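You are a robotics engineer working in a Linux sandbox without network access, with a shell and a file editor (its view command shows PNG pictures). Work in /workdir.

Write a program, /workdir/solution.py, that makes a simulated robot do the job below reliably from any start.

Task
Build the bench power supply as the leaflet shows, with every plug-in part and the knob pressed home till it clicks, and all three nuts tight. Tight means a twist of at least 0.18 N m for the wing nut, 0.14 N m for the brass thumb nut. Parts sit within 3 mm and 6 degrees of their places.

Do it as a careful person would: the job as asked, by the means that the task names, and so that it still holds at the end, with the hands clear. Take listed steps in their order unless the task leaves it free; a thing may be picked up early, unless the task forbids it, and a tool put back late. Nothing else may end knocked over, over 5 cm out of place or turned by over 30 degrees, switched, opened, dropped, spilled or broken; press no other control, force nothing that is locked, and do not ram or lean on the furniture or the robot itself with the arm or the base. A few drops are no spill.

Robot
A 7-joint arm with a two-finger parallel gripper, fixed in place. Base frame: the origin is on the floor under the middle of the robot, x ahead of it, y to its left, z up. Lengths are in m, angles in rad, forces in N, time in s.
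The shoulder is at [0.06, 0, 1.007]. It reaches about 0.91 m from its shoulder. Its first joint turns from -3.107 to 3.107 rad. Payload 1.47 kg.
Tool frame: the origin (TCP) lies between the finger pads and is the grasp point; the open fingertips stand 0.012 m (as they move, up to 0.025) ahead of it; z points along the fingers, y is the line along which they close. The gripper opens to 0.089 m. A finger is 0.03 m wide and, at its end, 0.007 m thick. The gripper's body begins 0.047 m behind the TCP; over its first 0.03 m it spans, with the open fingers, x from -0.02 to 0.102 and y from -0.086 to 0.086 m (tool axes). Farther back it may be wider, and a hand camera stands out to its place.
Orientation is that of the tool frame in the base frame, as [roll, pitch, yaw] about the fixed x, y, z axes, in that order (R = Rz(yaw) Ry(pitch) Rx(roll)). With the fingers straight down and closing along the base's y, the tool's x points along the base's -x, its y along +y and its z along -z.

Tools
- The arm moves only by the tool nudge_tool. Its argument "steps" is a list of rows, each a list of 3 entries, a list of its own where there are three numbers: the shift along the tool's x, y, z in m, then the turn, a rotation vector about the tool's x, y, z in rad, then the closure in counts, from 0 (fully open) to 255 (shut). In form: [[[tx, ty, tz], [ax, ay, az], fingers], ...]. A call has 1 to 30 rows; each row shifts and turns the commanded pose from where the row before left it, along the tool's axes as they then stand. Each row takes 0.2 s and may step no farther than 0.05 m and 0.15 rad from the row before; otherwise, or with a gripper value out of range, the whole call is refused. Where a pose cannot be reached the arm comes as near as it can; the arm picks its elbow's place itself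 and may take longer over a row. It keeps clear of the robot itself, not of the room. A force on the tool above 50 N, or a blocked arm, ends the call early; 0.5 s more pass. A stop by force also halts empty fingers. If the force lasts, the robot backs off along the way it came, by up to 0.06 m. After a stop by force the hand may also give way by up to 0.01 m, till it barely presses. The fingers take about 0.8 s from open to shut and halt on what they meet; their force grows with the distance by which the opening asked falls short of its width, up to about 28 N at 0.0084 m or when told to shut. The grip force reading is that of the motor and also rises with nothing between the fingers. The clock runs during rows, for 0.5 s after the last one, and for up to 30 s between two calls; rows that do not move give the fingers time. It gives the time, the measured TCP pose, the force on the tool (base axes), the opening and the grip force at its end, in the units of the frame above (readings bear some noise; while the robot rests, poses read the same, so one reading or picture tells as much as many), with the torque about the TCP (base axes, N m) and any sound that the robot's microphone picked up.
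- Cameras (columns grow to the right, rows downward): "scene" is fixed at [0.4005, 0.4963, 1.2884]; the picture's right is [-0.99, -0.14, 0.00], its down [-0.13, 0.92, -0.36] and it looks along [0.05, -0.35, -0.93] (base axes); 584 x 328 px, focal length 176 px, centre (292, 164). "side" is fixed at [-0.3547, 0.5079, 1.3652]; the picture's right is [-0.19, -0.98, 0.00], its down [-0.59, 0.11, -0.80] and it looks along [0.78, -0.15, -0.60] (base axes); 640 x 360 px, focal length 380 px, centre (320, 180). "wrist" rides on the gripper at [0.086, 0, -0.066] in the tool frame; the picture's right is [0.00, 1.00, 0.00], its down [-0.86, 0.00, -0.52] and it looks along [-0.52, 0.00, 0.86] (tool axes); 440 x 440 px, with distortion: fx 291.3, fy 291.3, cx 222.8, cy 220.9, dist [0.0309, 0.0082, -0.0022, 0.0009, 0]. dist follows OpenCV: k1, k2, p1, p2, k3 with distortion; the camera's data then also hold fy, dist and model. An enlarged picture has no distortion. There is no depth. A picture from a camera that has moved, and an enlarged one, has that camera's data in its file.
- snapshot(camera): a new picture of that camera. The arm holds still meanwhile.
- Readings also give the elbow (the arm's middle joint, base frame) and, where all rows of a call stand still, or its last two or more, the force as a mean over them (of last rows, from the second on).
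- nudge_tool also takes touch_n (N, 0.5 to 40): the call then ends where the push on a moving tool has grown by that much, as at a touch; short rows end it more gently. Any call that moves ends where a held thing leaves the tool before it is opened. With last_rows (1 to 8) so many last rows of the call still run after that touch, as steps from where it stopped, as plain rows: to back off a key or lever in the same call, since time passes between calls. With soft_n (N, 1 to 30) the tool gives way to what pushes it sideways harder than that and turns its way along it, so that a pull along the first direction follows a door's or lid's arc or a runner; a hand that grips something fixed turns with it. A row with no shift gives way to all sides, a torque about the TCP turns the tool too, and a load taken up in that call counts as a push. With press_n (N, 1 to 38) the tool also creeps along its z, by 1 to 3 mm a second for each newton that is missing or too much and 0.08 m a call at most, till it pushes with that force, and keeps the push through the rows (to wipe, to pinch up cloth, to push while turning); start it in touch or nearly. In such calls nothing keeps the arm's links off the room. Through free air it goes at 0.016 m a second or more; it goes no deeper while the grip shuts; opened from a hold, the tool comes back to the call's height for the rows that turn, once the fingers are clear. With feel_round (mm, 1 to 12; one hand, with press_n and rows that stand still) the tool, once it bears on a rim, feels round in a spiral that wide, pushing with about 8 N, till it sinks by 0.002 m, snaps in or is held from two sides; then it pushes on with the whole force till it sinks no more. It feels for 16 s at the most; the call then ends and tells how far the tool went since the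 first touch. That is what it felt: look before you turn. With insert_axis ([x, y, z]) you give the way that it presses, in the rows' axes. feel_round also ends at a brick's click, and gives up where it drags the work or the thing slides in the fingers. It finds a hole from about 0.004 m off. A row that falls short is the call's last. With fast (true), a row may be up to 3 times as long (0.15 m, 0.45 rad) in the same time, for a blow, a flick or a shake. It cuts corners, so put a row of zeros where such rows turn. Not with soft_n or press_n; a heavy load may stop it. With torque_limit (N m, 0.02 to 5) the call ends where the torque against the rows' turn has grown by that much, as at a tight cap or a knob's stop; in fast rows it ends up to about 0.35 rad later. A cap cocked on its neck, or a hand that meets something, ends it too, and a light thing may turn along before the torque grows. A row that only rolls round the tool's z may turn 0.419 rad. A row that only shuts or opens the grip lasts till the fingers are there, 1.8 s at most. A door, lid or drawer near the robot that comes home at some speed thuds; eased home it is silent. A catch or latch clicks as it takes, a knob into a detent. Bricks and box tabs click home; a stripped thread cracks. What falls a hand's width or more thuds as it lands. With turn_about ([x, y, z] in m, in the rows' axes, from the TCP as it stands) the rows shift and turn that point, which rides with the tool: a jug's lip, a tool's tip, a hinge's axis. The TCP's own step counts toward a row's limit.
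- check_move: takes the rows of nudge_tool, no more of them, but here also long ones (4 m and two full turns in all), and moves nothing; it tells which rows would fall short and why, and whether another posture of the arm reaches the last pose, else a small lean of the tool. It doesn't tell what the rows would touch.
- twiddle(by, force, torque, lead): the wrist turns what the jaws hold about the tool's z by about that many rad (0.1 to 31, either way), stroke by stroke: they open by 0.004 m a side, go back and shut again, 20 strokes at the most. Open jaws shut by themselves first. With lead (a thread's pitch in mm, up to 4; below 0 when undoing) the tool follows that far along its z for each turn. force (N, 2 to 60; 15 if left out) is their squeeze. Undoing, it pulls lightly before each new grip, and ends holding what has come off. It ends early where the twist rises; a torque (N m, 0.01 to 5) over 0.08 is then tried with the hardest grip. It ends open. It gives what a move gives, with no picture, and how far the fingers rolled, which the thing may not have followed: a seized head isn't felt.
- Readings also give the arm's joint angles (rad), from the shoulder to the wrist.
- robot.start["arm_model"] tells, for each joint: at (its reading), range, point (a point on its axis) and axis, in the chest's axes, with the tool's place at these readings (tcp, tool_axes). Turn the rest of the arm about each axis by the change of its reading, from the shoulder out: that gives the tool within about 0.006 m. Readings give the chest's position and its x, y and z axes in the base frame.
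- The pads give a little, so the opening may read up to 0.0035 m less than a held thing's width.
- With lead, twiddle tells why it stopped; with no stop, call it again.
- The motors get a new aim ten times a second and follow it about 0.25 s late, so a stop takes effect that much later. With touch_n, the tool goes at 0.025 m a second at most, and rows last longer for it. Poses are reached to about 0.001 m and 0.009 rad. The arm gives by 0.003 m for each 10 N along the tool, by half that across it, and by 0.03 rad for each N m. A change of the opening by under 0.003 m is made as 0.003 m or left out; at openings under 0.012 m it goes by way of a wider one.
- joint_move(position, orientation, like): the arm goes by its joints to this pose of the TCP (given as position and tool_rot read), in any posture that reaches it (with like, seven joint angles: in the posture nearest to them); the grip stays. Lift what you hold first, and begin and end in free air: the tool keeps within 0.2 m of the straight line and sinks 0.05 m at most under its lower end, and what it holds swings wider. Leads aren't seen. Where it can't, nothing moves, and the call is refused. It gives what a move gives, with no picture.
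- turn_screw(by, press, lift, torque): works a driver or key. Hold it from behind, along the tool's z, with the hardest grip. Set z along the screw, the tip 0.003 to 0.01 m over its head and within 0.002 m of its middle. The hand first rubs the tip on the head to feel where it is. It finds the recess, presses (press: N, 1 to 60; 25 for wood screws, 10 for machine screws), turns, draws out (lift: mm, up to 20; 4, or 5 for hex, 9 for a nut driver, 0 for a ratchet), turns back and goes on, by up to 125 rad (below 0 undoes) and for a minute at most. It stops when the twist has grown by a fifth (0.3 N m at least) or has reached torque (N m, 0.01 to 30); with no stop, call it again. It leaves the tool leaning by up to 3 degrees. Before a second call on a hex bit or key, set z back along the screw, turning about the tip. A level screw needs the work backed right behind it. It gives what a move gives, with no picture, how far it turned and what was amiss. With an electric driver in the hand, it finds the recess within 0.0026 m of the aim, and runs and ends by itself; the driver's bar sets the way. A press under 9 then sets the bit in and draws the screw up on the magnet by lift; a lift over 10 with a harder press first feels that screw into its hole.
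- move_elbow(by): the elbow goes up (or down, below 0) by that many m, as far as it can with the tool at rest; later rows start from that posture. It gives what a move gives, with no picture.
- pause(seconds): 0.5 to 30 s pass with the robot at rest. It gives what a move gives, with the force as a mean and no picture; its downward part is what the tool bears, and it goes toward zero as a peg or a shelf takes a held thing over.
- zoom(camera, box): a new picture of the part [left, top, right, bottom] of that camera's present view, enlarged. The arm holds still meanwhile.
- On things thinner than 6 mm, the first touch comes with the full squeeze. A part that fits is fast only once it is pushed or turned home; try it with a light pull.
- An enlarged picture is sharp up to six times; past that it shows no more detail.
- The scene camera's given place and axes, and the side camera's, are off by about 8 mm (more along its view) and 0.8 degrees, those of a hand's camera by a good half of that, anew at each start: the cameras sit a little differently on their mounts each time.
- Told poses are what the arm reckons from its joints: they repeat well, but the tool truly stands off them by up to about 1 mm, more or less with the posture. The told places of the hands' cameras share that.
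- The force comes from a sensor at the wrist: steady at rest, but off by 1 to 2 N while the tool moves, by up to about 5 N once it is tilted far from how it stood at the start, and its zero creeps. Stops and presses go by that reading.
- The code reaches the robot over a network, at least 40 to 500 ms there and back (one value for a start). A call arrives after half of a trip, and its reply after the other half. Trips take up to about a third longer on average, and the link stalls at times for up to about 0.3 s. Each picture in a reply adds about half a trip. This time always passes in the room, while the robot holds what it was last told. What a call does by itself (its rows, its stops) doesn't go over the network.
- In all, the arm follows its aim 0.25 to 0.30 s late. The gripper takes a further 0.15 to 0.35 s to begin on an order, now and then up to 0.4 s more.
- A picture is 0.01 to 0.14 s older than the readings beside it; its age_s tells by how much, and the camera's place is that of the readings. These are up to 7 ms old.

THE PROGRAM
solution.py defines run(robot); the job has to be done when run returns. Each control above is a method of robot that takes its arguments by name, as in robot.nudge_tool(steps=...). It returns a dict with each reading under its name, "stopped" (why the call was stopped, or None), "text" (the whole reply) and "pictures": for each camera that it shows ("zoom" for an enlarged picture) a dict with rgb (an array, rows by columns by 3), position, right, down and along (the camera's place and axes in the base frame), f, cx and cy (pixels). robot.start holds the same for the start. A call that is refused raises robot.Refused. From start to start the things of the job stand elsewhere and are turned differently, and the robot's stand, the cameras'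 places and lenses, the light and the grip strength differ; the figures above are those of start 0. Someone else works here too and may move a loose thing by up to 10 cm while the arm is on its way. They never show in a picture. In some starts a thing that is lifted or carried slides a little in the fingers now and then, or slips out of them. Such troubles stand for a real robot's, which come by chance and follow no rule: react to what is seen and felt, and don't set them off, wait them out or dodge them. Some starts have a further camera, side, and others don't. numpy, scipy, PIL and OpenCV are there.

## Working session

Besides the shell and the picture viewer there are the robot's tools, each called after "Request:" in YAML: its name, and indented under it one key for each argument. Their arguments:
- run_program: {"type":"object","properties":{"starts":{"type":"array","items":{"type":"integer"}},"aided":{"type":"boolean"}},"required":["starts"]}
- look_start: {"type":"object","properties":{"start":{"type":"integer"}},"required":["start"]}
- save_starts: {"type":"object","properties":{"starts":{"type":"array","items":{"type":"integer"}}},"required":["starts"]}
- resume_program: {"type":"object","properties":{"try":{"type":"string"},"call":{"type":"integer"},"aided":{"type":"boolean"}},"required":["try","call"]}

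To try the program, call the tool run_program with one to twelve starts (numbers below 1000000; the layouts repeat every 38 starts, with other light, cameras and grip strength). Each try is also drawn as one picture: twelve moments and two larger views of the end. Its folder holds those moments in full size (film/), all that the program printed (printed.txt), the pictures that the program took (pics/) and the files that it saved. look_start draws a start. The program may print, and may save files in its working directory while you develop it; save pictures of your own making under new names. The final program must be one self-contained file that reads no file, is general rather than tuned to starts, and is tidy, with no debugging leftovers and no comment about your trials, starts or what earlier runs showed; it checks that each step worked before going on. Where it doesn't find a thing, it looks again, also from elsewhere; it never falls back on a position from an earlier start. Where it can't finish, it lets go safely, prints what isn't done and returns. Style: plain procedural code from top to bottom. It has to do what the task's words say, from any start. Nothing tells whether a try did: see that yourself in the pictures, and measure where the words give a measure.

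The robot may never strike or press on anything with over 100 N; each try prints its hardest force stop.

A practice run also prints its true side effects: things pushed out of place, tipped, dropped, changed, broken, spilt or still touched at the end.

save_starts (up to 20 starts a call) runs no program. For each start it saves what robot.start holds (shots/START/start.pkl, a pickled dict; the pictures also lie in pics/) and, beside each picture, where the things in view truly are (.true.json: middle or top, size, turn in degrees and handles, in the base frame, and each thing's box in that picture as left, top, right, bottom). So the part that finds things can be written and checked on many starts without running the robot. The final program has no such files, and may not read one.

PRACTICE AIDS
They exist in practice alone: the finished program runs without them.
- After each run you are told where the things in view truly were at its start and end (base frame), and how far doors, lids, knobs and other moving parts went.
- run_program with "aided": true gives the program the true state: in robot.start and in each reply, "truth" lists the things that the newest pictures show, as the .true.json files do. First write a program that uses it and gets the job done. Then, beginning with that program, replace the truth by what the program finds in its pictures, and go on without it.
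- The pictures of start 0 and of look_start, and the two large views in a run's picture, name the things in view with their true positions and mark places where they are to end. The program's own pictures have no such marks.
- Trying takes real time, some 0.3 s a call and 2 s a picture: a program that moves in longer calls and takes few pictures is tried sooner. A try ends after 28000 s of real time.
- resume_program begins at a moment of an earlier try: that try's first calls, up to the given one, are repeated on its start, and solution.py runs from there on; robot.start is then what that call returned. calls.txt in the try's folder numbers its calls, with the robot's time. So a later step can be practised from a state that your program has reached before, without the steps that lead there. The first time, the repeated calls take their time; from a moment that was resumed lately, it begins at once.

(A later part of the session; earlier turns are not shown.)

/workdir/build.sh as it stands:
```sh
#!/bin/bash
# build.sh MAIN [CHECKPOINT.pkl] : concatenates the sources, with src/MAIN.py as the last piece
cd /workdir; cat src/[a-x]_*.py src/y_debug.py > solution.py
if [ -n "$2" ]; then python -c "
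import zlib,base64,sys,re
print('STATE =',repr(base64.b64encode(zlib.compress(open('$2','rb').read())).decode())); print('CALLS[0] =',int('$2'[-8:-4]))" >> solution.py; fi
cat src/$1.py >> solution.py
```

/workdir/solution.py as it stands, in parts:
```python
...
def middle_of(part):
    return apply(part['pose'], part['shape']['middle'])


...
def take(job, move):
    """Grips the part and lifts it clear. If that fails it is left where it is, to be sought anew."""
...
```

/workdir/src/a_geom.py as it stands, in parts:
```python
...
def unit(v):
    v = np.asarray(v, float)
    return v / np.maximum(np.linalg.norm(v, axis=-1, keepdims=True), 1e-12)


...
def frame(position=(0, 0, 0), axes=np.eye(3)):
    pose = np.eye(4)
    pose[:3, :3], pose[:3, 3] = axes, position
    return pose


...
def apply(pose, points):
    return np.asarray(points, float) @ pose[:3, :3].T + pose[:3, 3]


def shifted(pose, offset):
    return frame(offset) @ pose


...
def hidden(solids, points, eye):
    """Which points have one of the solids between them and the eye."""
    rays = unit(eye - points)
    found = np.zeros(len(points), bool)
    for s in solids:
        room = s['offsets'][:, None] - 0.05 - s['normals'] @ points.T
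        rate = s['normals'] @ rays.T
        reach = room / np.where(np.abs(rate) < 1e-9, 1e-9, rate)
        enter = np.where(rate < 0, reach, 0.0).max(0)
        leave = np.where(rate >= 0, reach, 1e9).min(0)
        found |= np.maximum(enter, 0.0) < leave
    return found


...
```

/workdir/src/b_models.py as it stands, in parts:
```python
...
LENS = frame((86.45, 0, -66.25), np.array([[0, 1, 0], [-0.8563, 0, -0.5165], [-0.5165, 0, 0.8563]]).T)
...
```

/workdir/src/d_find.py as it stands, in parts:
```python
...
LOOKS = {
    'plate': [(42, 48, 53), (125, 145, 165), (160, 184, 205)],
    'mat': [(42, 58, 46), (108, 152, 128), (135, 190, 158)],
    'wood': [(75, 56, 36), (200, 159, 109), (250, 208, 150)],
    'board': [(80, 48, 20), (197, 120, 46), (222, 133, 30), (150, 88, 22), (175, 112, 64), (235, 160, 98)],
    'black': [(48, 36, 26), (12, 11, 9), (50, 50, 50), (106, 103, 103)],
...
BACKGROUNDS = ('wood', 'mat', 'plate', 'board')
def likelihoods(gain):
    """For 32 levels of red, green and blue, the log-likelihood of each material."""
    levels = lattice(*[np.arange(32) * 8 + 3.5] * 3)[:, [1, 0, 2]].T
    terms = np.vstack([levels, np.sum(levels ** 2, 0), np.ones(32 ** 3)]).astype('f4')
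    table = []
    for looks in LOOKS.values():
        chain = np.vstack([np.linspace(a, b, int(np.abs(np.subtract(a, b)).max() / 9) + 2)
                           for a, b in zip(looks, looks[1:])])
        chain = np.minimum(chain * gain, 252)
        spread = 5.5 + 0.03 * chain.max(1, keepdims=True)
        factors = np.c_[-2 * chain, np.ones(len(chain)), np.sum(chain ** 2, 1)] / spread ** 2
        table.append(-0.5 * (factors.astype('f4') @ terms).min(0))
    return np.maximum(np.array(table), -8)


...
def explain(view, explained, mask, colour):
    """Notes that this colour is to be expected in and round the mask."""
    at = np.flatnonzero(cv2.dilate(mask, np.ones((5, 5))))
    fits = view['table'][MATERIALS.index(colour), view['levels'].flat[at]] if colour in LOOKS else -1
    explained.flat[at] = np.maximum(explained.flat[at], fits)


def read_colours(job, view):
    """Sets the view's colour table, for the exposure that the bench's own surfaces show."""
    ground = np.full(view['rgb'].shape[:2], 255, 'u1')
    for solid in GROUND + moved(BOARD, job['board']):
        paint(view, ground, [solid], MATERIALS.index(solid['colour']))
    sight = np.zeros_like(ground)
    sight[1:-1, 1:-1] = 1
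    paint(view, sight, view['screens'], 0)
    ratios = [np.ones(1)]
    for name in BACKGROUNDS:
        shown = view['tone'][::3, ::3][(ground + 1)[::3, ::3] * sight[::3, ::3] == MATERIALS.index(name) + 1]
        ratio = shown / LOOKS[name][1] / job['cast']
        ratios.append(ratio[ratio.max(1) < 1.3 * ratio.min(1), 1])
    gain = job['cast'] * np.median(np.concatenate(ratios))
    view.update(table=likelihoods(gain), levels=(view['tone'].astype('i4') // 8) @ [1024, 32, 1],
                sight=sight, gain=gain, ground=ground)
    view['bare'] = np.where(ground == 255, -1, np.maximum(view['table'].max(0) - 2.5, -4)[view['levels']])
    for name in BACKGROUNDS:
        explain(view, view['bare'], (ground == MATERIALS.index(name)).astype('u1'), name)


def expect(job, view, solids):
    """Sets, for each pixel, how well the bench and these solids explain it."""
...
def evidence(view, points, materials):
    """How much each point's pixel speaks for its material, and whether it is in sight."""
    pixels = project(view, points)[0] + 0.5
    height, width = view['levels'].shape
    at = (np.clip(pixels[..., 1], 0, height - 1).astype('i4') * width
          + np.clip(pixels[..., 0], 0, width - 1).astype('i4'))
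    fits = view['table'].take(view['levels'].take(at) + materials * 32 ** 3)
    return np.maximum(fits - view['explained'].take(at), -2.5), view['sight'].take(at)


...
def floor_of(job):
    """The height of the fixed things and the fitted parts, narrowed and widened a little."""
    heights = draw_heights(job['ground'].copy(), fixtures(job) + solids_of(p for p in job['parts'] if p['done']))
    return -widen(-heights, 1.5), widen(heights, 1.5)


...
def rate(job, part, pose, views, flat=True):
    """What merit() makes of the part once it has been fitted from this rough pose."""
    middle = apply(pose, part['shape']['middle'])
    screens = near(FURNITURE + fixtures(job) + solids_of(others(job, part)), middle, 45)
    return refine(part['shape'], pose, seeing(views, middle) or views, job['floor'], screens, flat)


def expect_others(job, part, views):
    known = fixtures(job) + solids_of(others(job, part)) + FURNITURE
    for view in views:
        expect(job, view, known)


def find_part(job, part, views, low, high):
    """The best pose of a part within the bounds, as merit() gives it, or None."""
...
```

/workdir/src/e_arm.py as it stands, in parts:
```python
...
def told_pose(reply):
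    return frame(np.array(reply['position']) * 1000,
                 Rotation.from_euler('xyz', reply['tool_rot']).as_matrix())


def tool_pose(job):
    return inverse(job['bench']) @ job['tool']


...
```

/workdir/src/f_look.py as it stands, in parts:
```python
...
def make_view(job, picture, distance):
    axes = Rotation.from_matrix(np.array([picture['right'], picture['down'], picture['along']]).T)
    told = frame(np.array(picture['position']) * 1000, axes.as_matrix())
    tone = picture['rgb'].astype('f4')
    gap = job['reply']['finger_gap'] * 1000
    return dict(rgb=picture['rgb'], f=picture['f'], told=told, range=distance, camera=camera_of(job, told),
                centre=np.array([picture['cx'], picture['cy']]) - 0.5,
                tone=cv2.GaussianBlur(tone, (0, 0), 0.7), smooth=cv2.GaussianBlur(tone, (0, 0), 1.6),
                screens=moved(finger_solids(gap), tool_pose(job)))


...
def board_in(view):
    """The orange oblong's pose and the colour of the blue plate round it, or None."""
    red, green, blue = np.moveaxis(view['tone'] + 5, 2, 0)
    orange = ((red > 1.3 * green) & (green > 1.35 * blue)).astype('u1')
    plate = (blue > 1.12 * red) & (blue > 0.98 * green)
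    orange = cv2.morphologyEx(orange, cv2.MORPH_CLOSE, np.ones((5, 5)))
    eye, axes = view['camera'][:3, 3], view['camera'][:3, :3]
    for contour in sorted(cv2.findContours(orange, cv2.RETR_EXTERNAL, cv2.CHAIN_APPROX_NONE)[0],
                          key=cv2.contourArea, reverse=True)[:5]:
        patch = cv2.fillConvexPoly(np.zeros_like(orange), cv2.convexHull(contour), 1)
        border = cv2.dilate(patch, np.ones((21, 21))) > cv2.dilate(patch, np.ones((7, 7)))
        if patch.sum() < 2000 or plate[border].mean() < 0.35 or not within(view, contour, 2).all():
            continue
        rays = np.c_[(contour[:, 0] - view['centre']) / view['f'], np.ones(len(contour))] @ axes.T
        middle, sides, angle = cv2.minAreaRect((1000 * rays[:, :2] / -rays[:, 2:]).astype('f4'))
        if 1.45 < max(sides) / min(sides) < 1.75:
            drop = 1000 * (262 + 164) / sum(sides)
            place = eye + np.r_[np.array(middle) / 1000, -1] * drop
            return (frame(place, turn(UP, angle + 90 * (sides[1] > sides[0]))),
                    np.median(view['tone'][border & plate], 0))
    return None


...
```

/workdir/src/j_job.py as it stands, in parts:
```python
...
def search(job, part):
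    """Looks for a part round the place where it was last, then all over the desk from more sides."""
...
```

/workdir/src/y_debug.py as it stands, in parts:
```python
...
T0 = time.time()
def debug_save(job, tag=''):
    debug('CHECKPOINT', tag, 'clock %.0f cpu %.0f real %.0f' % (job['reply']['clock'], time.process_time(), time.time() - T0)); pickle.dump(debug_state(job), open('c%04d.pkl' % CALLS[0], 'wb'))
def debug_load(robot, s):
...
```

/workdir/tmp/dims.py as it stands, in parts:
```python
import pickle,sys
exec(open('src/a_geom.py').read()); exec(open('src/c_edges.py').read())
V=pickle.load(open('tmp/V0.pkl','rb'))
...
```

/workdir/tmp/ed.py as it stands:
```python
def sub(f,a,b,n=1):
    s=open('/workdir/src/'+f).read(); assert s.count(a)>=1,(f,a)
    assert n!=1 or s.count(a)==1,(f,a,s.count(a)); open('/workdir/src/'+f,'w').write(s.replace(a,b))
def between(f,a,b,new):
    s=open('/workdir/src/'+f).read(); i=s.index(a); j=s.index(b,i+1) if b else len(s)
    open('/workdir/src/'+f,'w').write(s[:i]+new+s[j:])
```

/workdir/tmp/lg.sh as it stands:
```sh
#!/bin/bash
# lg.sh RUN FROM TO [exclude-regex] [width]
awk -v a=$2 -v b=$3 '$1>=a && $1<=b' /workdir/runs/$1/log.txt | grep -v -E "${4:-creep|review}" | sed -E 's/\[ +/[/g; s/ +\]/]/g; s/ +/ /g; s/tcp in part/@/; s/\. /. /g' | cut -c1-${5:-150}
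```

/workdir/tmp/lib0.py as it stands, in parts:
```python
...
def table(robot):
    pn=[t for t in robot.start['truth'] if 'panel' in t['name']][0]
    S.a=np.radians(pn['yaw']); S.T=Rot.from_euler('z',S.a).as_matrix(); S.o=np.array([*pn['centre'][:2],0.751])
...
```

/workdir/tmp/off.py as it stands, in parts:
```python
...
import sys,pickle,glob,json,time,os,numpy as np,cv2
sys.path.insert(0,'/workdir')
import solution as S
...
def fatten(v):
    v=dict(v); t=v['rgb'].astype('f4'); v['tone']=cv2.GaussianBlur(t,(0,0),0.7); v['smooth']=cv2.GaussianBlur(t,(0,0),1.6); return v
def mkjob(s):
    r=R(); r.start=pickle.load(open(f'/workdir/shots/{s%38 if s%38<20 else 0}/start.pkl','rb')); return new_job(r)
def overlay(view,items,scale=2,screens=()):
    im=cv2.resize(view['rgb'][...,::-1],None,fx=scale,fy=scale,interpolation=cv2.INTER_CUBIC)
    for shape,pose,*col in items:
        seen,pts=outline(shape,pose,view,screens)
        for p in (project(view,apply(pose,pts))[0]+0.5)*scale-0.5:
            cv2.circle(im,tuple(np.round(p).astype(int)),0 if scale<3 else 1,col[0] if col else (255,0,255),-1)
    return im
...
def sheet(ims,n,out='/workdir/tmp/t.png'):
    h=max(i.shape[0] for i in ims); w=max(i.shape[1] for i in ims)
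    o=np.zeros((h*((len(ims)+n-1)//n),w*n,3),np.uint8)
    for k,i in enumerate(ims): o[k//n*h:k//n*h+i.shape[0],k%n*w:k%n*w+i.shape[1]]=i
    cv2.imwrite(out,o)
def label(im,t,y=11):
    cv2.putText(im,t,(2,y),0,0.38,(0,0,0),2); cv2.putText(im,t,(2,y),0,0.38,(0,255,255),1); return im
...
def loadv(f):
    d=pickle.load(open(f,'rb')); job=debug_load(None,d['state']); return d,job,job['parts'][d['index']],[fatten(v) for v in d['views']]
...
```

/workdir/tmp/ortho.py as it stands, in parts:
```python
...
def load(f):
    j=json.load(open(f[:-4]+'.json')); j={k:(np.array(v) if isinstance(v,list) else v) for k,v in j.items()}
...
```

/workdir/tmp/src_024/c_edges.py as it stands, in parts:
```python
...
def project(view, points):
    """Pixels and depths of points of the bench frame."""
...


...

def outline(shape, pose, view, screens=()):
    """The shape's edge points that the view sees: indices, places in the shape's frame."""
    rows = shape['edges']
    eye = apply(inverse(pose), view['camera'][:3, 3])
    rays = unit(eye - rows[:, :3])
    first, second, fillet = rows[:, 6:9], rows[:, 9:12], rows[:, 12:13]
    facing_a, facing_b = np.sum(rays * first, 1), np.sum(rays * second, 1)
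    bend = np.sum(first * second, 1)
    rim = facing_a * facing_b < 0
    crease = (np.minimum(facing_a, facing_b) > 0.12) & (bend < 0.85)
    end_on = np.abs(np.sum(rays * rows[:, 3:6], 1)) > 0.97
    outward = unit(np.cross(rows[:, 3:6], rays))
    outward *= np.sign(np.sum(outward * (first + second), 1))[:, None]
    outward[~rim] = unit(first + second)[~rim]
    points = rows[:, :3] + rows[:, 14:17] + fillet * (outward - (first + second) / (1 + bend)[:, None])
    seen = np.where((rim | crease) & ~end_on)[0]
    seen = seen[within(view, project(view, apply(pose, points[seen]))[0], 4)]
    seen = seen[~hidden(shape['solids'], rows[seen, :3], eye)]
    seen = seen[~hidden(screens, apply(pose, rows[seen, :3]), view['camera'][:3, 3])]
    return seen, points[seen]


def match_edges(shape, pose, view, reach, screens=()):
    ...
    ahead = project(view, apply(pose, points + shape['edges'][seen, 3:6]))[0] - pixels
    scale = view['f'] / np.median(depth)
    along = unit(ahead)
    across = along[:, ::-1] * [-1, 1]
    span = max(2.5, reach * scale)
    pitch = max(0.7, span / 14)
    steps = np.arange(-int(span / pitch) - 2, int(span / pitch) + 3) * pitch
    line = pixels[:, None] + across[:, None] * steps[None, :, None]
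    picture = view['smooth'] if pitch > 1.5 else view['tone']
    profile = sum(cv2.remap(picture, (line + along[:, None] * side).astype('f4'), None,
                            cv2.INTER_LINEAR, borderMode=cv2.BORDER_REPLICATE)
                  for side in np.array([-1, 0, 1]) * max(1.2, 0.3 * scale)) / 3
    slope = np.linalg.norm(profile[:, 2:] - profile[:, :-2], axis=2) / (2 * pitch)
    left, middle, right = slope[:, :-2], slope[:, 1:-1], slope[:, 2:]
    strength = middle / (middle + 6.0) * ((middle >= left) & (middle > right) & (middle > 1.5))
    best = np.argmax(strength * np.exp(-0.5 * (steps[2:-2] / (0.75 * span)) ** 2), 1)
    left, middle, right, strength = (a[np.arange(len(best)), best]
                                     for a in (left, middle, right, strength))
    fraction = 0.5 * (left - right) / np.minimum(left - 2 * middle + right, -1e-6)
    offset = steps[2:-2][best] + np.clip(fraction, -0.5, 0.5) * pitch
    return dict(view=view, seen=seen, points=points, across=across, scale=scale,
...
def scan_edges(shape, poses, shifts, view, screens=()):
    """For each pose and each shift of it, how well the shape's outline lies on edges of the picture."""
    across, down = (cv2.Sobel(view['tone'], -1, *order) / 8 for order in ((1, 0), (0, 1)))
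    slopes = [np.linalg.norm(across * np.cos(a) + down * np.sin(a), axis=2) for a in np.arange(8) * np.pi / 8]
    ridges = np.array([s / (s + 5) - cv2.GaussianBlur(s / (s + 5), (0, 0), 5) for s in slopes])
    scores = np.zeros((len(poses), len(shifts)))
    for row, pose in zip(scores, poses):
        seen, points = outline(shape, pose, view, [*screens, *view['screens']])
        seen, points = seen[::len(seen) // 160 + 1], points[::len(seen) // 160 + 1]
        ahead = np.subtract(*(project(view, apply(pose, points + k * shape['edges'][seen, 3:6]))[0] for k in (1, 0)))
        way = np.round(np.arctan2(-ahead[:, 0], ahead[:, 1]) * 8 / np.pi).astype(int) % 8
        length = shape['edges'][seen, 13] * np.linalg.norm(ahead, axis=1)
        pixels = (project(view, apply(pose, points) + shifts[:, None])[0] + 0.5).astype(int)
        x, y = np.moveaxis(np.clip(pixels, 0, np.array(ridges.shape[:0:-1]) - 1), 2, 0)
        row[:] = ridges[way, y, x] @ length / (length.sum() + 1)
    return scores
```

```bash
cd /workdir; grep CHECK runs/025_start5/log.txt | cut -c1-90; ls runs/025_start5/pics | wc -l; ls runs/025_start5/pics | sed 's/^[0-9]*_//' | sort | uniq -c; sed -n 301,312p runs/025_start5/calls_full.txt | cut -c1-420
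```

```text
  48 CHECKPOINT survey clock 68 cpu 105 real 787
  74 CHECKPOINT rubber pad clock 123 cpu 111 real 844
 100 CHECKPOINT transformer clock 212 cpu 137 real 954
 127 CHECKPOINT clamp disc clock 265 cpu 141 real 1019
 239 CHECKPOINT wing nut clock 528 cpu 156 real 1418
 288 CHECKPOINT capacitor clock 635 cpu 166 real 1526
 336 CHECKPOINT capacitor clock 735 cpu 173 real 1628
 385 CHECKPOINT rectifier clock 834 cpu 178 real 1729
 458 CHECKPOINT terminal block clock 989 cpu 196 real 1927
 464 CHECKPOINT setback clock 998 cpu 196 real 1938
 478 CHECKPOINT setback clock 1032 cpu 208 real 1988
 573 CHECKPOINT regulator card clock 1199 cpu 232 real 2245
 585 CHECKPOINT setback clock 1224 cpu 234 real 2268
 648 CHECKPOINT orange relay clock 1365 cpu 246 real 2455
 700 CHECKPOINT white relay clock 1494 cpu 257 real 2656
 767 CHECKPOINT purple relay clock 1665 cpu 269 real 2961
 773 CHECKPOINT setback clock 1675 cpu 270 real 2971
 793 CHECKPOINT setback clock 1727 cpu 289 real 3032
 875 CHECKPOINT yellow fuse clock 1918 cpu 315 real 3303
 954 CHECKPOINT red fuse clock 2085 cpu 320 real 3578
 980 CHECKPOINT spacer clock 2133 cpu 322 real 3641
1009 CHECKPOINT spacer clock 2186 cpu 325 real 3696
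1035 CHECKPOINT meter panel clock 2231 cpu 327 real 3749
1112 CHECKPOINT thumb nut clock 2501 cpu 330 real 4416
1113 CHECKPOINT end clock 2504 cpu 330 real 4417
596
      1 scene.json
      1 scene.png
      1 side.json
      1 side.png
      1 wrist.json
      1 wrist.png
    295 zoom.json
    295 zoom.png
151 joint_move {'position': [0.15270779766629364, 0.6231837719446123, 0.9166877218478783], 'like': [1.0882038443338633, 0.9462053447610179, 0.018182666692026582, 1.1406799612426308, 0.935865229670851, 1.5726029910060606, -2.179545829923819], 'orientation': [-3.141490988507593, -1.0443391244497497, 3.0172077957707537]} 
    clock: 324.7 | position: [0.1517, 0.6238, 0.9166] | tool_rot: [-3.139, -1.047, 3.018] | ft_force: [-0.1, -0.5, 0.3] | wrist_torque: [0.03, -0.05, -0.07] | finger_gap: 0.0388 | grip_force: 0.1 | joint angles: [1.093, 0.887, 0.005, 1.127, 0.948, 1.625, -2.126] | elbow: [0.1799, 0.2311, 1.152] | chest position: [0.0001, 0.0001, 1.0071] | chest axes: [[1.0, 0.0, 0.0], [0.0, 1.0, 0.0], [0.0, 0.0, 1.0]]
152 nudge_tool {'steps': 3} 
    clock: 326.5 | position: [0.1519, 0.6233, 0.8716] | tool_rot: [-3.139, -1.047, 3.018] | ft_force: [-0.5, -0.9, 0.0] | wrist_torque: [0.06, -0.03, -0.13] | finger_gap: 0.0388 | grip_force: 0.1 | joint angles: [1.089, 0.948, 0.017, 1.141, 0.939, 1.574, -2.182] | elbow: [0.1842, 0.2381, 1.1351] | joints allow a turn about the tool's z of: [5.236, -0.873] | chest position: [0.0001, 0.0001, 1.0071] | chest axes: [[1.0
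153 zoom {'camera': 'wrist', 'box': [135, 246, 304, 415]} 
    2.61 times; it has an f, cx and cy of its own
154 nudge_tool {'steps': 3} 
    clock: 329.6 | position: [0.1518, 0.6232, 0.8238] | tool_rot: [-3.139, -1.047, 3.018] | ft_force: [0.0, -1.4, -0.1] | wrist_torque: [0.1, 0.01, -0.19] | finger_gap: 0.0388 | grip_force: 0.0 | joint angles: [1.086, 1.028, 0.031, 1.133, 0.93, 1.525, -2.232] | elbow: [0.188, 0.247, 1.1129] | joints allow a turn about the tool's z of: [5.236, -0.873] | chest position: [0.0001, 0.0001, 1.0071] | chest axes: [[1.0, 0.0
155 zoom {'camera': 'wrist', 'box': [165, 266, 272, 373]} 
    4.12 times; it has an f, cx and cy of its own
156 nudge_tool {'steps': 2} 
    clock: 334.8 | position: [0.1512, 0.6241, 0.8011] | tool_rot: [-3.139, -1.047, 3.043] | ft_force: [-0.2, -1.0, -0.4] | wrist_torque: [0.07, 0.05, -0.14] | finger_gap: 0.0388 | grip_force: 0.1 | joint angles: [1.086, 1.1, 0.04, 1.066, 0.909, 1.536, -2.246] | elbow: [0.191, 0.2532, 1.0931] | joints allow a turn about the tool's z of: [5.411, -0.873] | chest position: [0.0001, 0.0001, 1.0071] | chest axes: [[1.0, 0.
```

```bash
cd /workdir/tmp; cp -r ../src src_025; grep -n "tone\|smooth\|'ground'\]\|'gain'" ../src/[a-x]_*.py | cut -c1-170; cat > e1.py <<'E'
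from ed import *
sub('c_edges.py','''def outline(shape''','''def blurred(picture, blur=0.7):
    return cv2.GaussianBlur(picture.astype('f4'), (0, 0), blur)


def colours_along(view, lines, blur):
    """The picture's colours at the pixels of these lines."""
    pixels = np.clip(lines, 0, np.array(view['rgb'].shape[1::-1]) - 1).astype('f4')
    (left, top), (right, bottom) = (np.maximum(ends, 0).astype(int)
                                    for ends in (pixels.min((0, 1)) - 5, pixels.max((0, 1)) + 7))
    patch = blurred(view['rgb'][top:bottom, left:right], blur)
    return cv2.remap(patch, pixels - np.array([left, top], 'f4'), None, cv2.INTER_LINEAR,
                     borderMode=cv2.BORDER_REPLICATE)


def outline(shape''')
between('c_edges.py',"    picture = view['smooth']","    slope = np","""    lines = np.vstack([line + along[:, None] * side for side in np.array([-1, 0, 1]) * max(1.2, 0.3 * scale)])
    profile = sum(np.split(colours_along(view, lines, 1.6 if pitch > 1.5 else 0.7), 3)) / 3
""")
sub('c_edges.py',"cv2.Sobel(view['tone'], -1","cv2.Sobel(blurred(view['rgb']), -1")
sub('d_find.py','the log-likelihood of each material."""','the log-likelihood of each material, in tenths."""')
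sub('d_find.py',"""        table.append(-0.5 * (factors.astype('f4') @ terms).min(0))
    return np.maximum(np.array(table), -8)""","""        table.append(-5 * (factors.astype('f4') @ terms).min(0))
    return np.clip(np.round(table), -80, 0).astype('i1')""")
sub('d_find.py',"if colour in LOOKS else -1\n","if colour in LOOKS else -10\n")
sub('d_find.py',"""    ratios = [np.ones(1)]
""","""    tone, ratios = blurred(view['rgb']), [np.ones(1)]
""")
sub('d_find.py',"shown = view['tone'][::3","shown = tone[::3")
between('d_find.py',"    view.update(table=likelihoods(gain)","    for name in BACKGROUNDS:\n        explain","""    table, levels = likelihoods(gain), (tone.astype('u2') // 8) @ np.array([1024, 32, 1], 'u2')
    view.update(table=table, levels=levels, sight=sight,
                bare=np.where(ground == 255, -10, np.maximum(table.max(0) - 25, -40)[levels]))
""")
sub('d_find.py',"np.maximum(fits - view['explained'].take(at), -2.5), view","np.maximum(fits - view['explained'].take(at), -25) * np.float32(0.1), view")
sub('f_look.py',"    tone = picture['rgb'].astype('f4')\n","")
sub('f_look.py',"                tone=cv2.GaussianBlur(tone, (0, 0), 0.7), smooth=cv2.GaussianBlur(tone, (0, 0), 1.6),\n","")
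sub('f_look.py',"    red, green, blue = np.moveaxis(view['tone'] + 5, 2, 0)","    tone = blurred(view['rgb'])\n    red, green, blue = np.moveaxis(tone + 5, 2, 0)")
sub('f_look.py',"np.median(view['tone'][border","np.median(tone[border")
sub('y_debug.py',"'clock %.0f cpu %.0f real %.0f' % (job['reply']['clock'], time.process_time(), time.time() - T0)","'clock %.0f cpu %.0f real %.0f mem %d' % (job['reply']['clock'], time.process_time(), time.time() - T0, __import__('resource').getrusage(0).ru_maxrss // 1024)")
E
cat > t_find2.py <<'E'
from off import *
LEFT=['transformer','rubber pad','clamp disc','rectifier','yellow fuse','red fuse','knob','wing nut']
RIGHT=['regulator card','capacitor','purple relay','orange relay','white relay','terminal block','thumb nut','spacer']
out={}
for s in (0,7):
    job=mkjob(s); D=pickle.load(open(f'sv/{s}.pkl','rb')); job.update(D); job['floor']=floor_of(job); V=[fatten(v) for v in D['V']]; t=time.process_time()
    for names,views,lo,hi in ((LEFT,V[:8],(-445,-85),(-100,290)),(RIGHT,V[8:],(100,-85),(520,290))):
        for n in names:
            for i,p in enumerate(job['parts']):
                if p['name']==n:
                    r=find_part(job,p,views,lo,hi); p['pose']=r['pose']; out[s,i]=(middle_of(p),r['colour'],r['edges'])
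    print(s,time.process_time()-t)
pickle.dump(out,open(sys.argv[1],'wb'))
E
export OMP_NUM_THREADS=1 OPENBLAS_NUM_THREADS=1; cp ../solution.py sol_old.py; python t_find2.py f_old.pkl; python e1.py; sed -i "s/^    v=dict(v); t=v\['rgb'\].*/    return dict(v)/" off.py; ../build.sh z_dev; python t_find2.py f_new.pkl; python t_mem.py | tail -12; python -c "
import pickle,numpy as np
a,b=[pickle.load(open(f,'rb')) for f in ('f_old.pkl','f_new.pkl')]
for k in a:
    d=np.linalg.norm(a[k][0]-b[k][0])
    if d>0.3 or abs(a[k][2]-b[k][2])>0.03: print(k,round(d,2),np.round(a[k][1:],2),np.round(b[k][1:],2))"
```

```text
../src/b_models.py:284:    heights = draw_heights(job['ground'].copy(), fixtures(job) + solids_of(others(job, part)) + job['felt'])
../src/c_edges.py:53:    picture = view['smooth'] if pitch > 1.5 else view['tone']
../src/c_edges.py:136:    across, down = (cv2.Sobel(view['tone'], -1, *order) / 8 for order in ((1, 0), (0, 1)))
../src/d_find.py:88:        shown = view['tone'][::3, ::3][(ground + 1)[::3, ::3] * sight[::3, ::3] == MATERIALS.index(name) + 1]
../src/d_find.py:92:    view.update(table=likelihoods(gain), levels=(view['tone'].astype('i4') // 8) @ [1024, 32, 1],
../src/d_find.py:266:    heights = draw_heights(job['ground'].copy(), fixtures(job) + solids_of(p for p in job['parts'] if p['done']))
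../src/f_look.py:12:    tone = picture['rgb'].astype('f4')
../src/f_look.py:16:                tone=cv2.GaussianBlur(tone, (0, 0), 0.7), smooth=cv2.GaussianBlur(tone, (0, 0), 1.6),
../src/f_look.py:63:    red, green, blue = np.moveaxis(view['tone'] + 5, 2, 0)
../src/f_look.py:80:                    np.median(view['tone'][border & plate], 0))
../src/f_look.py:138:                job['skyline'] = widen(job['ground'], 45)
../src/f_look.py:217:    return inside(solids, points, -1.0).mean() < 0.1 and height_at(job['ground'], points.mean(0)) < 1
python (10, 10)
numpy (27, 27)
cv2 (43, 42)
scipy (77, 77)
import (91, 91)
job (101, 133)
16 (440, 440, 3) (124, 133)
views (124, 133)Traceback (most recent call last):
  File "/workdir/tmp/t_find2.py", line 11, in <module>
    r=find_part(job,p,views,lo,hi); p['pose']=r['pose']; out[s,i]=(middle_of(p),r['colour'],r['edges'])
                                              ~^^^^^^^^
TypeError: 'NoneType' object is not subscriptable
Traceback (most recent call last):
  File "/workdir/tmp/t_find2.py", line 11, in <module>
    r=find_part(job,p,views,lo,hi); p['pose']=r['pose']; out[s,i]=(middle_of(p),r['colour'],r['edges'])
  File "/workdir/solution.py", line 909, in find_part
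    for number, place in enumerate(likely_places(shape, views, job['floor'], low, high)):
                                   ~~~~~~~~~~~~~^^^^^^^^^^^^^^^^^^^^^^^^^^^^^^^^^^^^^^^
  File "/workdir/solution.py", line 796, in likely_places
    value, in_sight = evidence(view, grid, MATERIALS.index(shape['colour']))
                      ~~~~~~~~^^^^^^^^^^^^^^^^^^^^^^^^^^^^^^^^^^^^^^^^^^^^^^
  File "/workdir/solution.py", line 734, in evidence
    fits = view['table'].take(view['levels'].take(at) + materials * 32 ** 3)
                              ~~~~~~~~~~~~~~~~~~~~~~~~^~~~~~~~~~~~~~~~~~~~~
OverflowError: Python integer 393216 out of bounds for uint16
Traceback (most recent call last):
  File "/workdir/tmp/t_mem.py", line 14, in <module>
    r=find_part(job,p,V,(-445,-85),(-100,290)); p['pose']=r['pose']; print(n,rss())
  File "/workdir/solution.py", line 909, in find_part
    for number, place in enumerate(likely_places(shape, views, job['floor'], low, high)):
                                   ~~~~~~~~~~~~~^^^^^^^^^^^^^^^^^^^^^^^^^^^^^^^^^^^^^^^
  File "/workdir/solution.py", line 796, in likely_places
    value, in_sight = evidence(view, grid, MATERIALS.index(shape['colour']))
                      ~~~~~~~~^^^^^^^^^^^^^^^^^^^^^^^^^^^^^^^^^^^^^^^^^^^^^^
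  File "/workdir/solution.py", line 734, in evidence
    fits = view['table'].take(view['levels'].take(at) + materials * 32 ** 3)
                              ~~~~~~~~~~~~~~~~~~~~~~~~^~~~~~~~~~~~~~~~~~~~~
OverflowError: Python integer 393216 out of bounds for uint16
Traceback (most recent call last):
  File "<string>", line 3, in <module>
    a,b=[pickle.load(open(f,'rb')) for f in ('f_old.pkl','f_new.pkl')]
                     ~~~~^^^^^^^^
FileNotFoundError: [Errno 2] No such file or directory: 'f_old.pkl'
```

```bash
cd /workdir/tmp; export OMP_NUM_THREADS=1 OPENBLAS_NUM_THREADS=1; python - <<'E'
from ed import *
sub('d_find.py',"materials * 32 ** 3)","materials * np.int32(32 ** 3))")
E
sed -i "s/r=find_part(job,p,views,lo,hi); p\['pose'\]/r=find_part(job,p,views,lo,hi)\n                    if r is None: print('none',n); continue\n                    p['pose']/" t_find2.py
../build.sh z_dev; python t_find2.py f_new.pkl; python t_mem.py | tail -12; mkdir -p old; cp sol_old.py old/solution.py; sed "s#'/workdir')#'/workdir/tmp/old')#; s/^    return dict(v)/    v=dict(v); t=v['rgb'].astype('f4'); v['tone']=cv2.GaussianBlur(t,(0,0),0.7); v['smooth']=cv2.GaussianBlur(t,(0,0),1.6); return v/" off.py > old/off.py; cp t_find2.py old/; python old/t_find2.py f_old.pkl;  python -c "
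import pickle,numpy as np
a,b=[pickle.load(open(f,'rb')) for f in ('f_old.pkl','f_new.pkl')]
for k in a:
    d=np.linalg.norm(a[k][0]-b[k][0])
    if d>0.3 or abs(a[k][2]-b[k][2])>0.03: print(k,round(d,2),np.round(a[k][1:],2),np.round(b[k][1:],2))"
```

```text
none regulator card
0 17.562647826000003
7 23.331958701
16 (440, 440, 3) (124, 139)
views (124, 139)
transformer (161, 161)
rubber pad (161, 161)
yellow fuse (152, 173)
rgb uint8 (440, 440, 3) 580
table int8 (20, 32768) 655
levels uint16 (440, 440) 387
sight uint8 (440, 440) 193
bare int8 (440, 440) 193
explained int8 (440, 440) 193
plan (152, 182)
none regulator card
0 16.103609292
7 21.369149371
(7, 1) 1.62 [0.6  0.57] [0.6  0.58]
(7, 6) 1.76 [0.76 0.61] [0.72 0.67]
(7, 13) 1.67 [0.73 0.59] [0.68 0.7 ]
(7, 8) 2.99 [0.35 0.56] [0.32 0.57]
```

```bash
cd /workdir/tmp; ls ../runs/025_start5/pics | head -12 | tr '\n' ' '; cat ../runs/025_start5/pics/00[1-3]_zoom.json | head -c 600; echo; ./lg.sh 025_start5 458 500 'creep|review' 140; ls ../runs/025_start5/ | grep -v -E '^s[0-9]|^v[0-9]' | tr '\n' ' '
```

```text
000_scene.json 000_scene.png 000_side.json 000_side.png 000_wrist.json 000_wrist.png 004_zoom.json 004_zoom.png 006_zoom.json 006_zoom.png 007_zoom.json 007_zoom.png 
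 458 CHECKPOINT terminal block clock 989 cpu 196 real 1927
 458 move regulator card mount 0.01 0 0 w 10.8 drop 0.0 [17.8 17.8] @ [0.6 7. 53.23] to [113.83 205.91 19.64]
 464 close regulator card NONE
 464 SETBACK regulator card the regulator card is not where it was seen
 464 CHECKPOINT setback clock 998 cpu 196 real 1938
 474 search regulator card c0.37 e0.73 [344.94 130.06 30.91] up [-0. 0. 1.]
 474 search regulator card c0.37 e0.73 [344.94 130.06 30.91] up [-0. 0. 1.]
 474 move regulator card mount 0.11 0 0 w 10.8 drop 0.0 [17.8 17.8] @ [0.6 7. 53.23] to [113.83 205.91 19.64]
 478 close regulator card NONE
 478 SETBACK regulator card the regulator card is not where it was seen
 478 CHECKPOINT setback clock 1032 cpu 208 real 1988
 488 search regulator card NONE
 488 search regulator card NONE
c0048.pkl c0074.pkl c0100.pkl c0127.pkl c0239.pkl c0288.pkl c0336.pkl c0385.pkl c0458.pkl c0464.pkl c0478.pkl c0573.pkl c0585.pkl c0648.pkl c0700.pkl c0767.pkl c0773.pkl c0793.pkl c0875.pkl c0954.pkl c0980.pkl c1009.pkl c1035.pkl c1112.pkl c1113.pkl calls.txt calls_full.txt film film.png log.txt pics printed.txt solution.py cat: '../runs/025_start5/pics/00[1-3]_zoom.json': No such file or directory
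```

```bash
cd /workdir/tmp; cat >> off.py <<'E'
import re
def loadc(run,call):
    "job at the last checkpoint <= call"
    cs=sorted(glob.glob(f'/workdir/runs/{run}/c[0-9]*.pkl')); cs=[c for c in cs if int(c[-8:-4])<=call]
    return debug_load(None,pickle.load(open(cs[-1],'rb')))
def zooms(run,a,b): return [k for k in range(a,b+1) if os.path.exists(f'/workdir/runs/{run}/pics/{k:03d}_zoom.png')]
def callview(job,run,call,target=None):
    L=open(f'/workdir/runs/{run}/calls_full.txt').read().split('\n'); k=call
    while 'finger_gap' not in L[2*k-1]: k-=1
    g=lambda n: json.loads(re.search(n+r': (\[.*?\]|\S+)',L[2*k-1])[1])
    job['reply']=dict(position=g('position'),tool_rot=g('tool_rot'),finger_gap=g('finger_gap')); job['reply']['joint angles']=g('joint angles')
    job['tool']=shifted(told_pose(job['reply']),job['offset'])
    p=f'/workdir/runs/{run}/pics/{call:03d}_zoom'; d=json.load(open(p+'.json')); d['rgb']=cv2.imread(p+'.png')[...,::-1].copy()
    job['tool']=shifted(job['tool'],np.array(d['position'])*1000-apply(job['tool'],LENS[:3,3]))
    v=make_view(job,d,450.)
    if target is not None: v['range']=float(np.linalg.norm(v['camera'][:3,3]-target))
    return v
E
cat > t1.py <<'E'
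from off import *
ims=[]
for run in ('025_start5','025_start2','025_start11','025_start7'):
    L=[l for l in open(f'../runs/{run}/log.txt') if 'close regulator card' in l]
    for l in L[:3]:
        c=int(l.split()[0]); job=loadc(run,c-3); part=job['parts'][8]
        if part['pose'] is None: part['pose']=frame((345,130,8))
        V=[callview(job,run,k,middle_of(part)) for k in zooms(run,c-3,c)]
        expect_others(job,part,V); r=rate(job,part,part['pose'],V)
        print(run,c,l.split()[4:6],'prior c%.2f e%.2f'%(r['colour'],r['edges']),middle_of(part),part['pose'][:3,0])
        ims+=[label(cv2.resize(overlay(v,[(part['shape'],r['pose'])],1),(220,220),interpolation=cv2.INTER_AREA),f'{run[4:]} {c}') for v in V[-2:]]
sheet(ims,6)
E
python t1.py
```

```text
025_start5 464 ['NONE'] prior c0.00 e0.00 [344.99 130.07  31.1 ] [1. 0. 0.]
025_start5 478 ['NONE'] prior c-0.12 e0.69 [345.  130.   31.1] [1. 0. 0.]
025_start5 552 ['c0.19', 'e0.78'] prior c0.00 e0.00 [345.  130.   31.1] [1. 0. 0.]
025_start2 404 ['NONE'] prior c0.00 e0.00 [345.   130.22  31.1 ] [1. 0. 0.]Traceback (most recent call last):
  File "/workdir/tmp/t1.py", line 9, in <module>
    expect_others(job,part,V); r=rate(job,part,part['pose'],V)
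                                 ~~~~^^^^^^^^^^^^^^^^^^^^^^^^^
  File "/workdir/solution.py", line 896, in rate
    return refine(part['shape'], pose, seeing(views, middle) or views, job['floor'], screens, flat)
  File "/workdir/solution.py", line 868, in refine
    pose = climb(start[None], shape['middle'], score, 2.0, (0, 0, 4) if flat else 5, 7)[0][0]
           ~~~~~^^^^^^^^^^^^^^^^^^^^^^^^^^^^^^^^^^^^^^^^^^^^^^^^^^^^^^^^^^^^^^^^^^^^^^^
  File "/workdir/solution.py", line 776, in climb
    scores = score(tries.reshape(-1, 4, 4)).reshape(len(poses), -1)
             ~~~~~^^^^^^^^^^^^^^^^^^^^^^^^^
  File "/workdir/solution.py", line 866, in score
    return resting_scores(shape, poses, views, floor)
  File "/workdir/solution.py", line 811, in resting_scores
    return colour_scores(shape, poses, views)[0] - np.maximum(gap - 1, 0) * shape['radius'] * 2
           ~~~~~~~~~~~~~^^^^^^^^^^^^^^^^^^^^^
  File "/workdir/solution.py", line 755, in colour_scores
    return np.sum(score / count, 1), np.sum(area / count, 1)
           ~~~~~~^^^^^^^^^^^^^^^^^^
    return _wrapreduction(
        a, np.add, 'sum', axis, dtype, out,
        keepdims=keepdims, initial=initial, where=where
    )
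    return reduction(axis=axis, out=out, **passkwargs)
    return umr_sum(a, axis, dtype, out, keepdims, initial, where)
numpy.exceptions.AxisError: axis 1 is out of bounds for array of dimension 0
```

```bash
cd /workdir/runs/025_start5; sed -n '458,466p' calls.txt | cut -c1-100; grep -E '^(459|46[0-4]) ' calls_full.txt | cut -c1-80; ls pics | grep png | awk -F_ '$1>380 && $1<470' | tr '\n' ' '; ls pics | grep -c png; grep -c ' zoom' calls_full.txt;  ls pics | tail -3
```

```text
458 988.8 s nudge_tool
459 991.3 s nudge_tool
460 993.4 s joint_move
461 995.1 s nudge_tool
462 995.8 s zoom
463 997.9 s nudge_tool
464 998.6 s zoom
465 1001.6 s joint_move
466 1002.3 s zoom
459 nudge_tool {'steps': 2} 
460 joint_move {'position': [0.6659124597867073, 0.14856218082734401, 0.94454554
461 nudge_tool {'steps': 2} 
462 zoom {'camera': 'wrist', 'box': [107, 84, 327, 304]} 
463 nudge_tool {'steps': 3} 
464 zoom {'camera': 'wrist', 'box': [128, 143, 305, 320]} 
386_zoom.png 388_zoom.png 395_zoom.png 401_zoom.png 409_zoom.png 411_zoom.png 418_zoom.png 424_zoom.png 425_zoom.png 438_zoom.png 440_zoom.png 446_zoom.png 452_zoom.png 461_zoom.png 463_zoom.png 469_zoom.png 298
295
994_zoom.png
996_zoom.json
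996_zoom.png
```

```bash
cd /workdir/tmp; python - <<'E'
s=open('off.py').read()
s=s.replace("def zooms(run,a,b): return [k for k in range(a,b+1) if os.path.exists(f'/workdir/runs/{run}/pics/{k:03d}_zoom.png')]","""def zmap(run):
    calls=[int(l.split()[0]) for l in open(f'/workdir/runs/{run}/calls_full.txt') if re.match(r'\\d+ zoom',l)]
    pics=sorted(glob.glob(f'/workdir/runs/{run}/pics/*_zoom.png'),key=lambda p:int(os.path.basename(p).split('_')[0]))
    return dict(zip(calls,pics[len(pics)-len(calls):] if len(pics)>len(calls) else pics))
def calltext(run):
    L=open(f'/workdir/runs/{run}/calls_full.txt').read().split('\\n'); return {int(a.split()[0]):(a,b) for a,b in zip(L[::2],L[1::2])}
def zooms(run,a,b): return [k for k in zmap(run) if a<=k<=b]""")
s=s.replace("""    L=open(f'/workdir/runs/{run}/calls_full.txt').read().split('\\n'); k=call
    while 'finger_gap' not in L[2*k-1]: k-=1
""","""    L=calltext(run); k=call
    while k not in L or 'finger_gap' not in L[k][1]: k-=1
""").replace("L[2*k-1])[1])","L[k][1])[1])").replace("p=f'/workdir/runs/{run}/pics/{call:03d}_zoom'","p=zmap(run)[call][:-4]")
open('off.py','w').write(s)
E
python t1.py
```

```text
025_start5 464 ['NONE'] prior c0.15 e0.75 [344.99 130.07  31.1 ] [1. 0. 0.]
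025_start5 478 ['NONE'] prior c0.12 e0.77 [345.  130.   31.1] [1. 0. 0.]
025_start5 552 ['c0.19', 'e0.78'] prior c0.17 e0.51 [345.  130.   31.1] [1. 0. 0.]
025_start2 404 ['NONE'] prior c0.17 e0.70 [345.   130.22  31.1 ] [1. 0. 0.]
025_start2 418 ['NONE'] prior c0.21 e0.71 [345.  130.   31.1] [1. 0. 0.]
025_start2 492 ['c0.17', 'e0.76'] prior c0.17 e0.77 [345.  130.   31.1] [1. 0. 0.]
025_start11 462 ['NONE'] prior c0.23 e0.79 [345.02 129.93  31.1 ] [1. 0. 0.]
025_start11 476 ['NONE'] prior c0.24 e0.79 [345.  130.   31.1] [1. 0. 0.]
025_start11 550 ['c0.28', 'e0.83'] prior c0.28 e0.83 [345.  130.   31.1] [1. 0. 0.]
025_start7 469 ['NONE'] prior c0.20 e0.72 [344.97 129.43  31.1 ] [ 1.  0. -0.]
025_start7 593 ['NONE'] prior c0.17 e0.72 [345.  130.   31.1] [1. 0. 0.]
```

```bash
cd /workdir/tmp; python - <<'E'
from ed import *
sub('a_geom.py',"    rays = unit(eye - points)\n    found","    rays = eye - points\n    found")
sub('a_geom.py',"np.where(rate >= 0, reach, 1e9).min(0)","np.where(rate >= 0, reach, 1.0).min(0)")
sub('a_geom.py',"found |= np.maximum(enter, 0.0) < leave","found |= np.maximum(enter, 0.0) < np.minimum(leave, 1.0)")
E
../build.sh z_dev; cat > t1.py <<'E'
from off import *
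ims=[]
for run in sorted(glob.glob('../runs/025_*')):
    run=os.path.basename(run); L=open(f'../runs/{run}/log.txt').read().split('\n')
    for i,l in enumerate(L):
        if 'not where it was seen' not in l: continue
        c=int(l.split()[0]); name=re.search(r'close (.*?) (NONE|c-?\d)',L[i-1])[1]
        job=loadc(run,c-3); cands=[p for p in job['parts'] if p['name']==name and not p['done']]
        V=[callview(job,run,k) for k in zooms(run,c-3,c)][-2:]
        tool=tool_pose(job)[:3,3]
        vs=glob.glob(f'../runs/{run}/v{c:04d}_close.pkl')
        if vs: d,job,part,V=loadv(vs[0])
        else:
            part=min(cands,key=lambda p: np.linalg.norm(middle_of(p)-tool) if p['pose'] is not None else 1e3)
            if part['pose'] is None: print(run,c,name,'no prior'); continue
        m=middle_of(part)
        for v in V: v['range']=float(np.linalg.norm(v['camera'][:3,3]-m))
        r=find_part(job,part,V,m[:2]-35,m[:2]+35)
        print(run,c,name,L[i-1].split(name)[1][:13],'now',r and 'c%.2f e%.2f'%(r['colour'],r['edges']),m, r and apply(r['pose'],part['shape']['middle'])-m)
        if not r or r['edges']<0.65: ims+=[label(cv2.resize(overlay(v,[(part['shape'],r['pose'] if r else part['pose'])],1),(300,300),interpolation=cv2.INTER_AREA),f'{run[4:]} {c} {name}') for v in V[-2:]]
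if ims: sheet(ims,4)
E
python t1.py
```

```text
025_start11 79 transformer  NONE now c0.62 e0.92 [-381.96  134.98   14.05] [ 0.3  -0.31  0.3 ]
025_start11 241 capacitor  NONE now c0.42 e0.91 [162.92  46.09  12.44] [-0.14 -0.5   0.12]
025_start11 462 regulator card  NONE now c0.23 e0.79 [345.02 129.93  31.1 ] [-0.67  0.28  0.  ]
025_start11 476 regulator card no prior
025_start2 404 regulator card  NONE now c0.17 e0.70 [345.   130.22  31.1 ] [ 0.35  0.52 -0.04]
025_start2 418 regulator card no prior
025_start5 464 regulator card  NONE now c0.15 e0.75 [344.99 130.07  31.1 ] [-0.12  0.13 -0.03]
025_start5 478 regulator card no prior
025_start5 773 yellow fuse  c-0.13 e0.90 now c-0.13 e0.90 [-267.19   79.75    5.1 ] [-0.74 -1.13  0.02]
025_start5 793 yellow fuse no prior
025_start7 298 capacitor  NONE now c0.42 e0.88 [294.16 117.49  12.44] [-33.01   4.27  -0.41]
025_start7 469 regulator card  NONE now c0.20 e0.72 [344.97 129.43  31.1 ] [ 0.46  1.29 -0.03]
025_start7 593 regulator card no prior
```

```bash
cd /workdir/tmp; cat > t2.py <<'E'
from off import *
run='025_start5'; ims=[]
for c in (773,793):
    job=loadc(run,c-3); part=job['parts'][12]
    V=[callview(job,run,k,np.array([-267,80,5.])) for k in zooms(run,c-3,c)][-2:]
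    for v in V:
        expect(job,v,[]); p=project(v,np.array([-267.9,78.7,10.]))[0].astype(int); print(c,blurred(v['rgb'],3)[p[1],p[0]],blurred(v['rgb'],3)[30,30],job['cast'])
        ims.append(cv2.resize(v['rgb'][...,::-1],(250,250),interpolation=cv2.INTER_AREA))
sheet(ims,4)
E
python t2.py
```

```text
773 [237.35 193.32  55.3 ] [129.21 148.56 158.29] [1.02 1.   0.94]
773 [236.45 191.93  53.36] [131.2  151.62 161.56] [1.02 1.   0.94]
793 [218.52 174.27  29.37] [82.91 92.3  89.37] [1.02 1.   0.94]
793 [248.18 199.1   41.92] [88.57 98.39 94.69] [1.02 1.   0.94]
```

View /workdir/tmp/t.png

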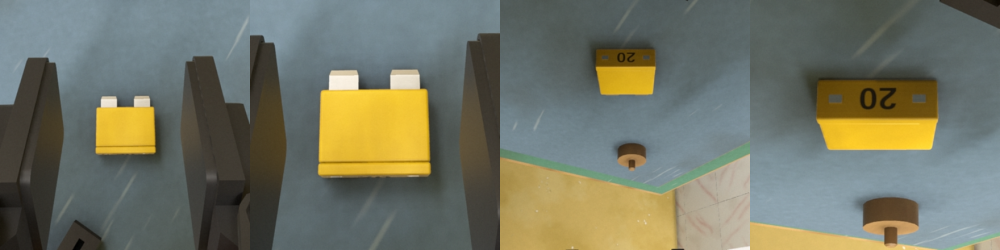

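```bash
cd /workdir/tmp; cat > cs.py <<'E'
import glob,re,sys,collections
T=collections.defaultdict(lambda: collections.defaultdict(list))
for f in sorted(glob.glob(f'/workdir/runs/{sys.argv[1]}*/log.txt')):
    st=f.split('start')[1].split('/')[0]
    for l in open(f):
        m=re.search(r'(%s) (.*?) c(-?\d\.\d+) e(\d\.\d+)'%sys.argv[2],l)
        if m: T[m[2]][st].append(float(m[int(sys.argv[3]) if len(sys.argv)>3 else 3]))
for n,d in T.items(): print('%-15s'%n,' '.join('%s:%d'%(s,100*min(v)) for s,v in d.items()))
E
python cs.py 02[45] survey; echo; python cs.py 02[45] close
```

```text
meter panel     0:44 2:55 4:45 1:56 5:46 6:56 7:48
transformer     0:67 2:53 4:56 1:61 10:66 11:66 3:65 5:55 6:66 7:67
rubber pad      0:91 2:91 4:93 1:93 10:93 11:95 3:94 5:94 6:95 7:92
clamp disc      0:88 2:93 4:93 1:93 10:93 11:94 3:92 5:93 6:94 7:90
rectifier       0:68 2:88 4:69 1:77 10:75 11:79 3:80 5:75 6:80 7:72
yellow fuse     0:83 2:85 4:69 1:86 10:80 11:69 3:86 5:84 6:85 7:59
red fuse        0:78 2:86 4:81 1:76 10:84 11:74 3:82 5:84 6:85 7:73
knob            0:65 2:70 4:80 1:76 10:80 11:85 3:78 5:78 6:80 7:70
wing nut        0:73 2:83 4:53 1:76 10:81 11:80 3:70 5:79 6:76 7:74
capacitor       0:70 2:77 4:70 1:75 10:86 11:77 3:66 5:69 6:78 7:73
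purple relay    0:73 2:66 4:77 1:81 10:84 11:77 5:69 7:76
orange relay    0:73 2:63 4:42 10:76 11:38 5:4 7:78
white relay     0:76 2:79 4:88 10:79 11:83 5:86 7:77
terminal block  0:87 2:86 4:85 10:88 11:90 5:88 7:84
thumb nut       0:35 2:55 4:55 10:50 11:-2 5:69 7:55
spacer          0:84 2:81 4:79 10:87 11:87 5:86 7:82
regulator card  2:41 4:42 0:34 1:35 10:40 11:42 3:39 5:38 6:40 7:36

spacer          0:-71 2:5 4:69 11:88 5:80
meter panel     0:41 4:57 11:54 5:56
thumb nut       0:-50 4:59 11:74 5:24
knob            0:75 4:81
rubber pad      11:95 2:95 5:95 7:94
transformer     11:53 2:53 5:79 7:57
clamp disc      11:43 2:93 5:92 7:90
wing nut        11:62 5:51 7:66
capacitor       11:39 2:57 5:38 7:52
rectifier       11:45 2:72 5:42 7:76
terminal block  11:95 2:77 5:92 7:79
regulator card  11:28 2:17 5:19
orange relay    11:70 2:55 5:10 7:33
white relay     11:48 2:72 5:48 7:18
purple relay    11:84 2:48 5:86
yellow fuse     11:36 2:27 5:-13
red fuse        11:77 2:77 5:80
```

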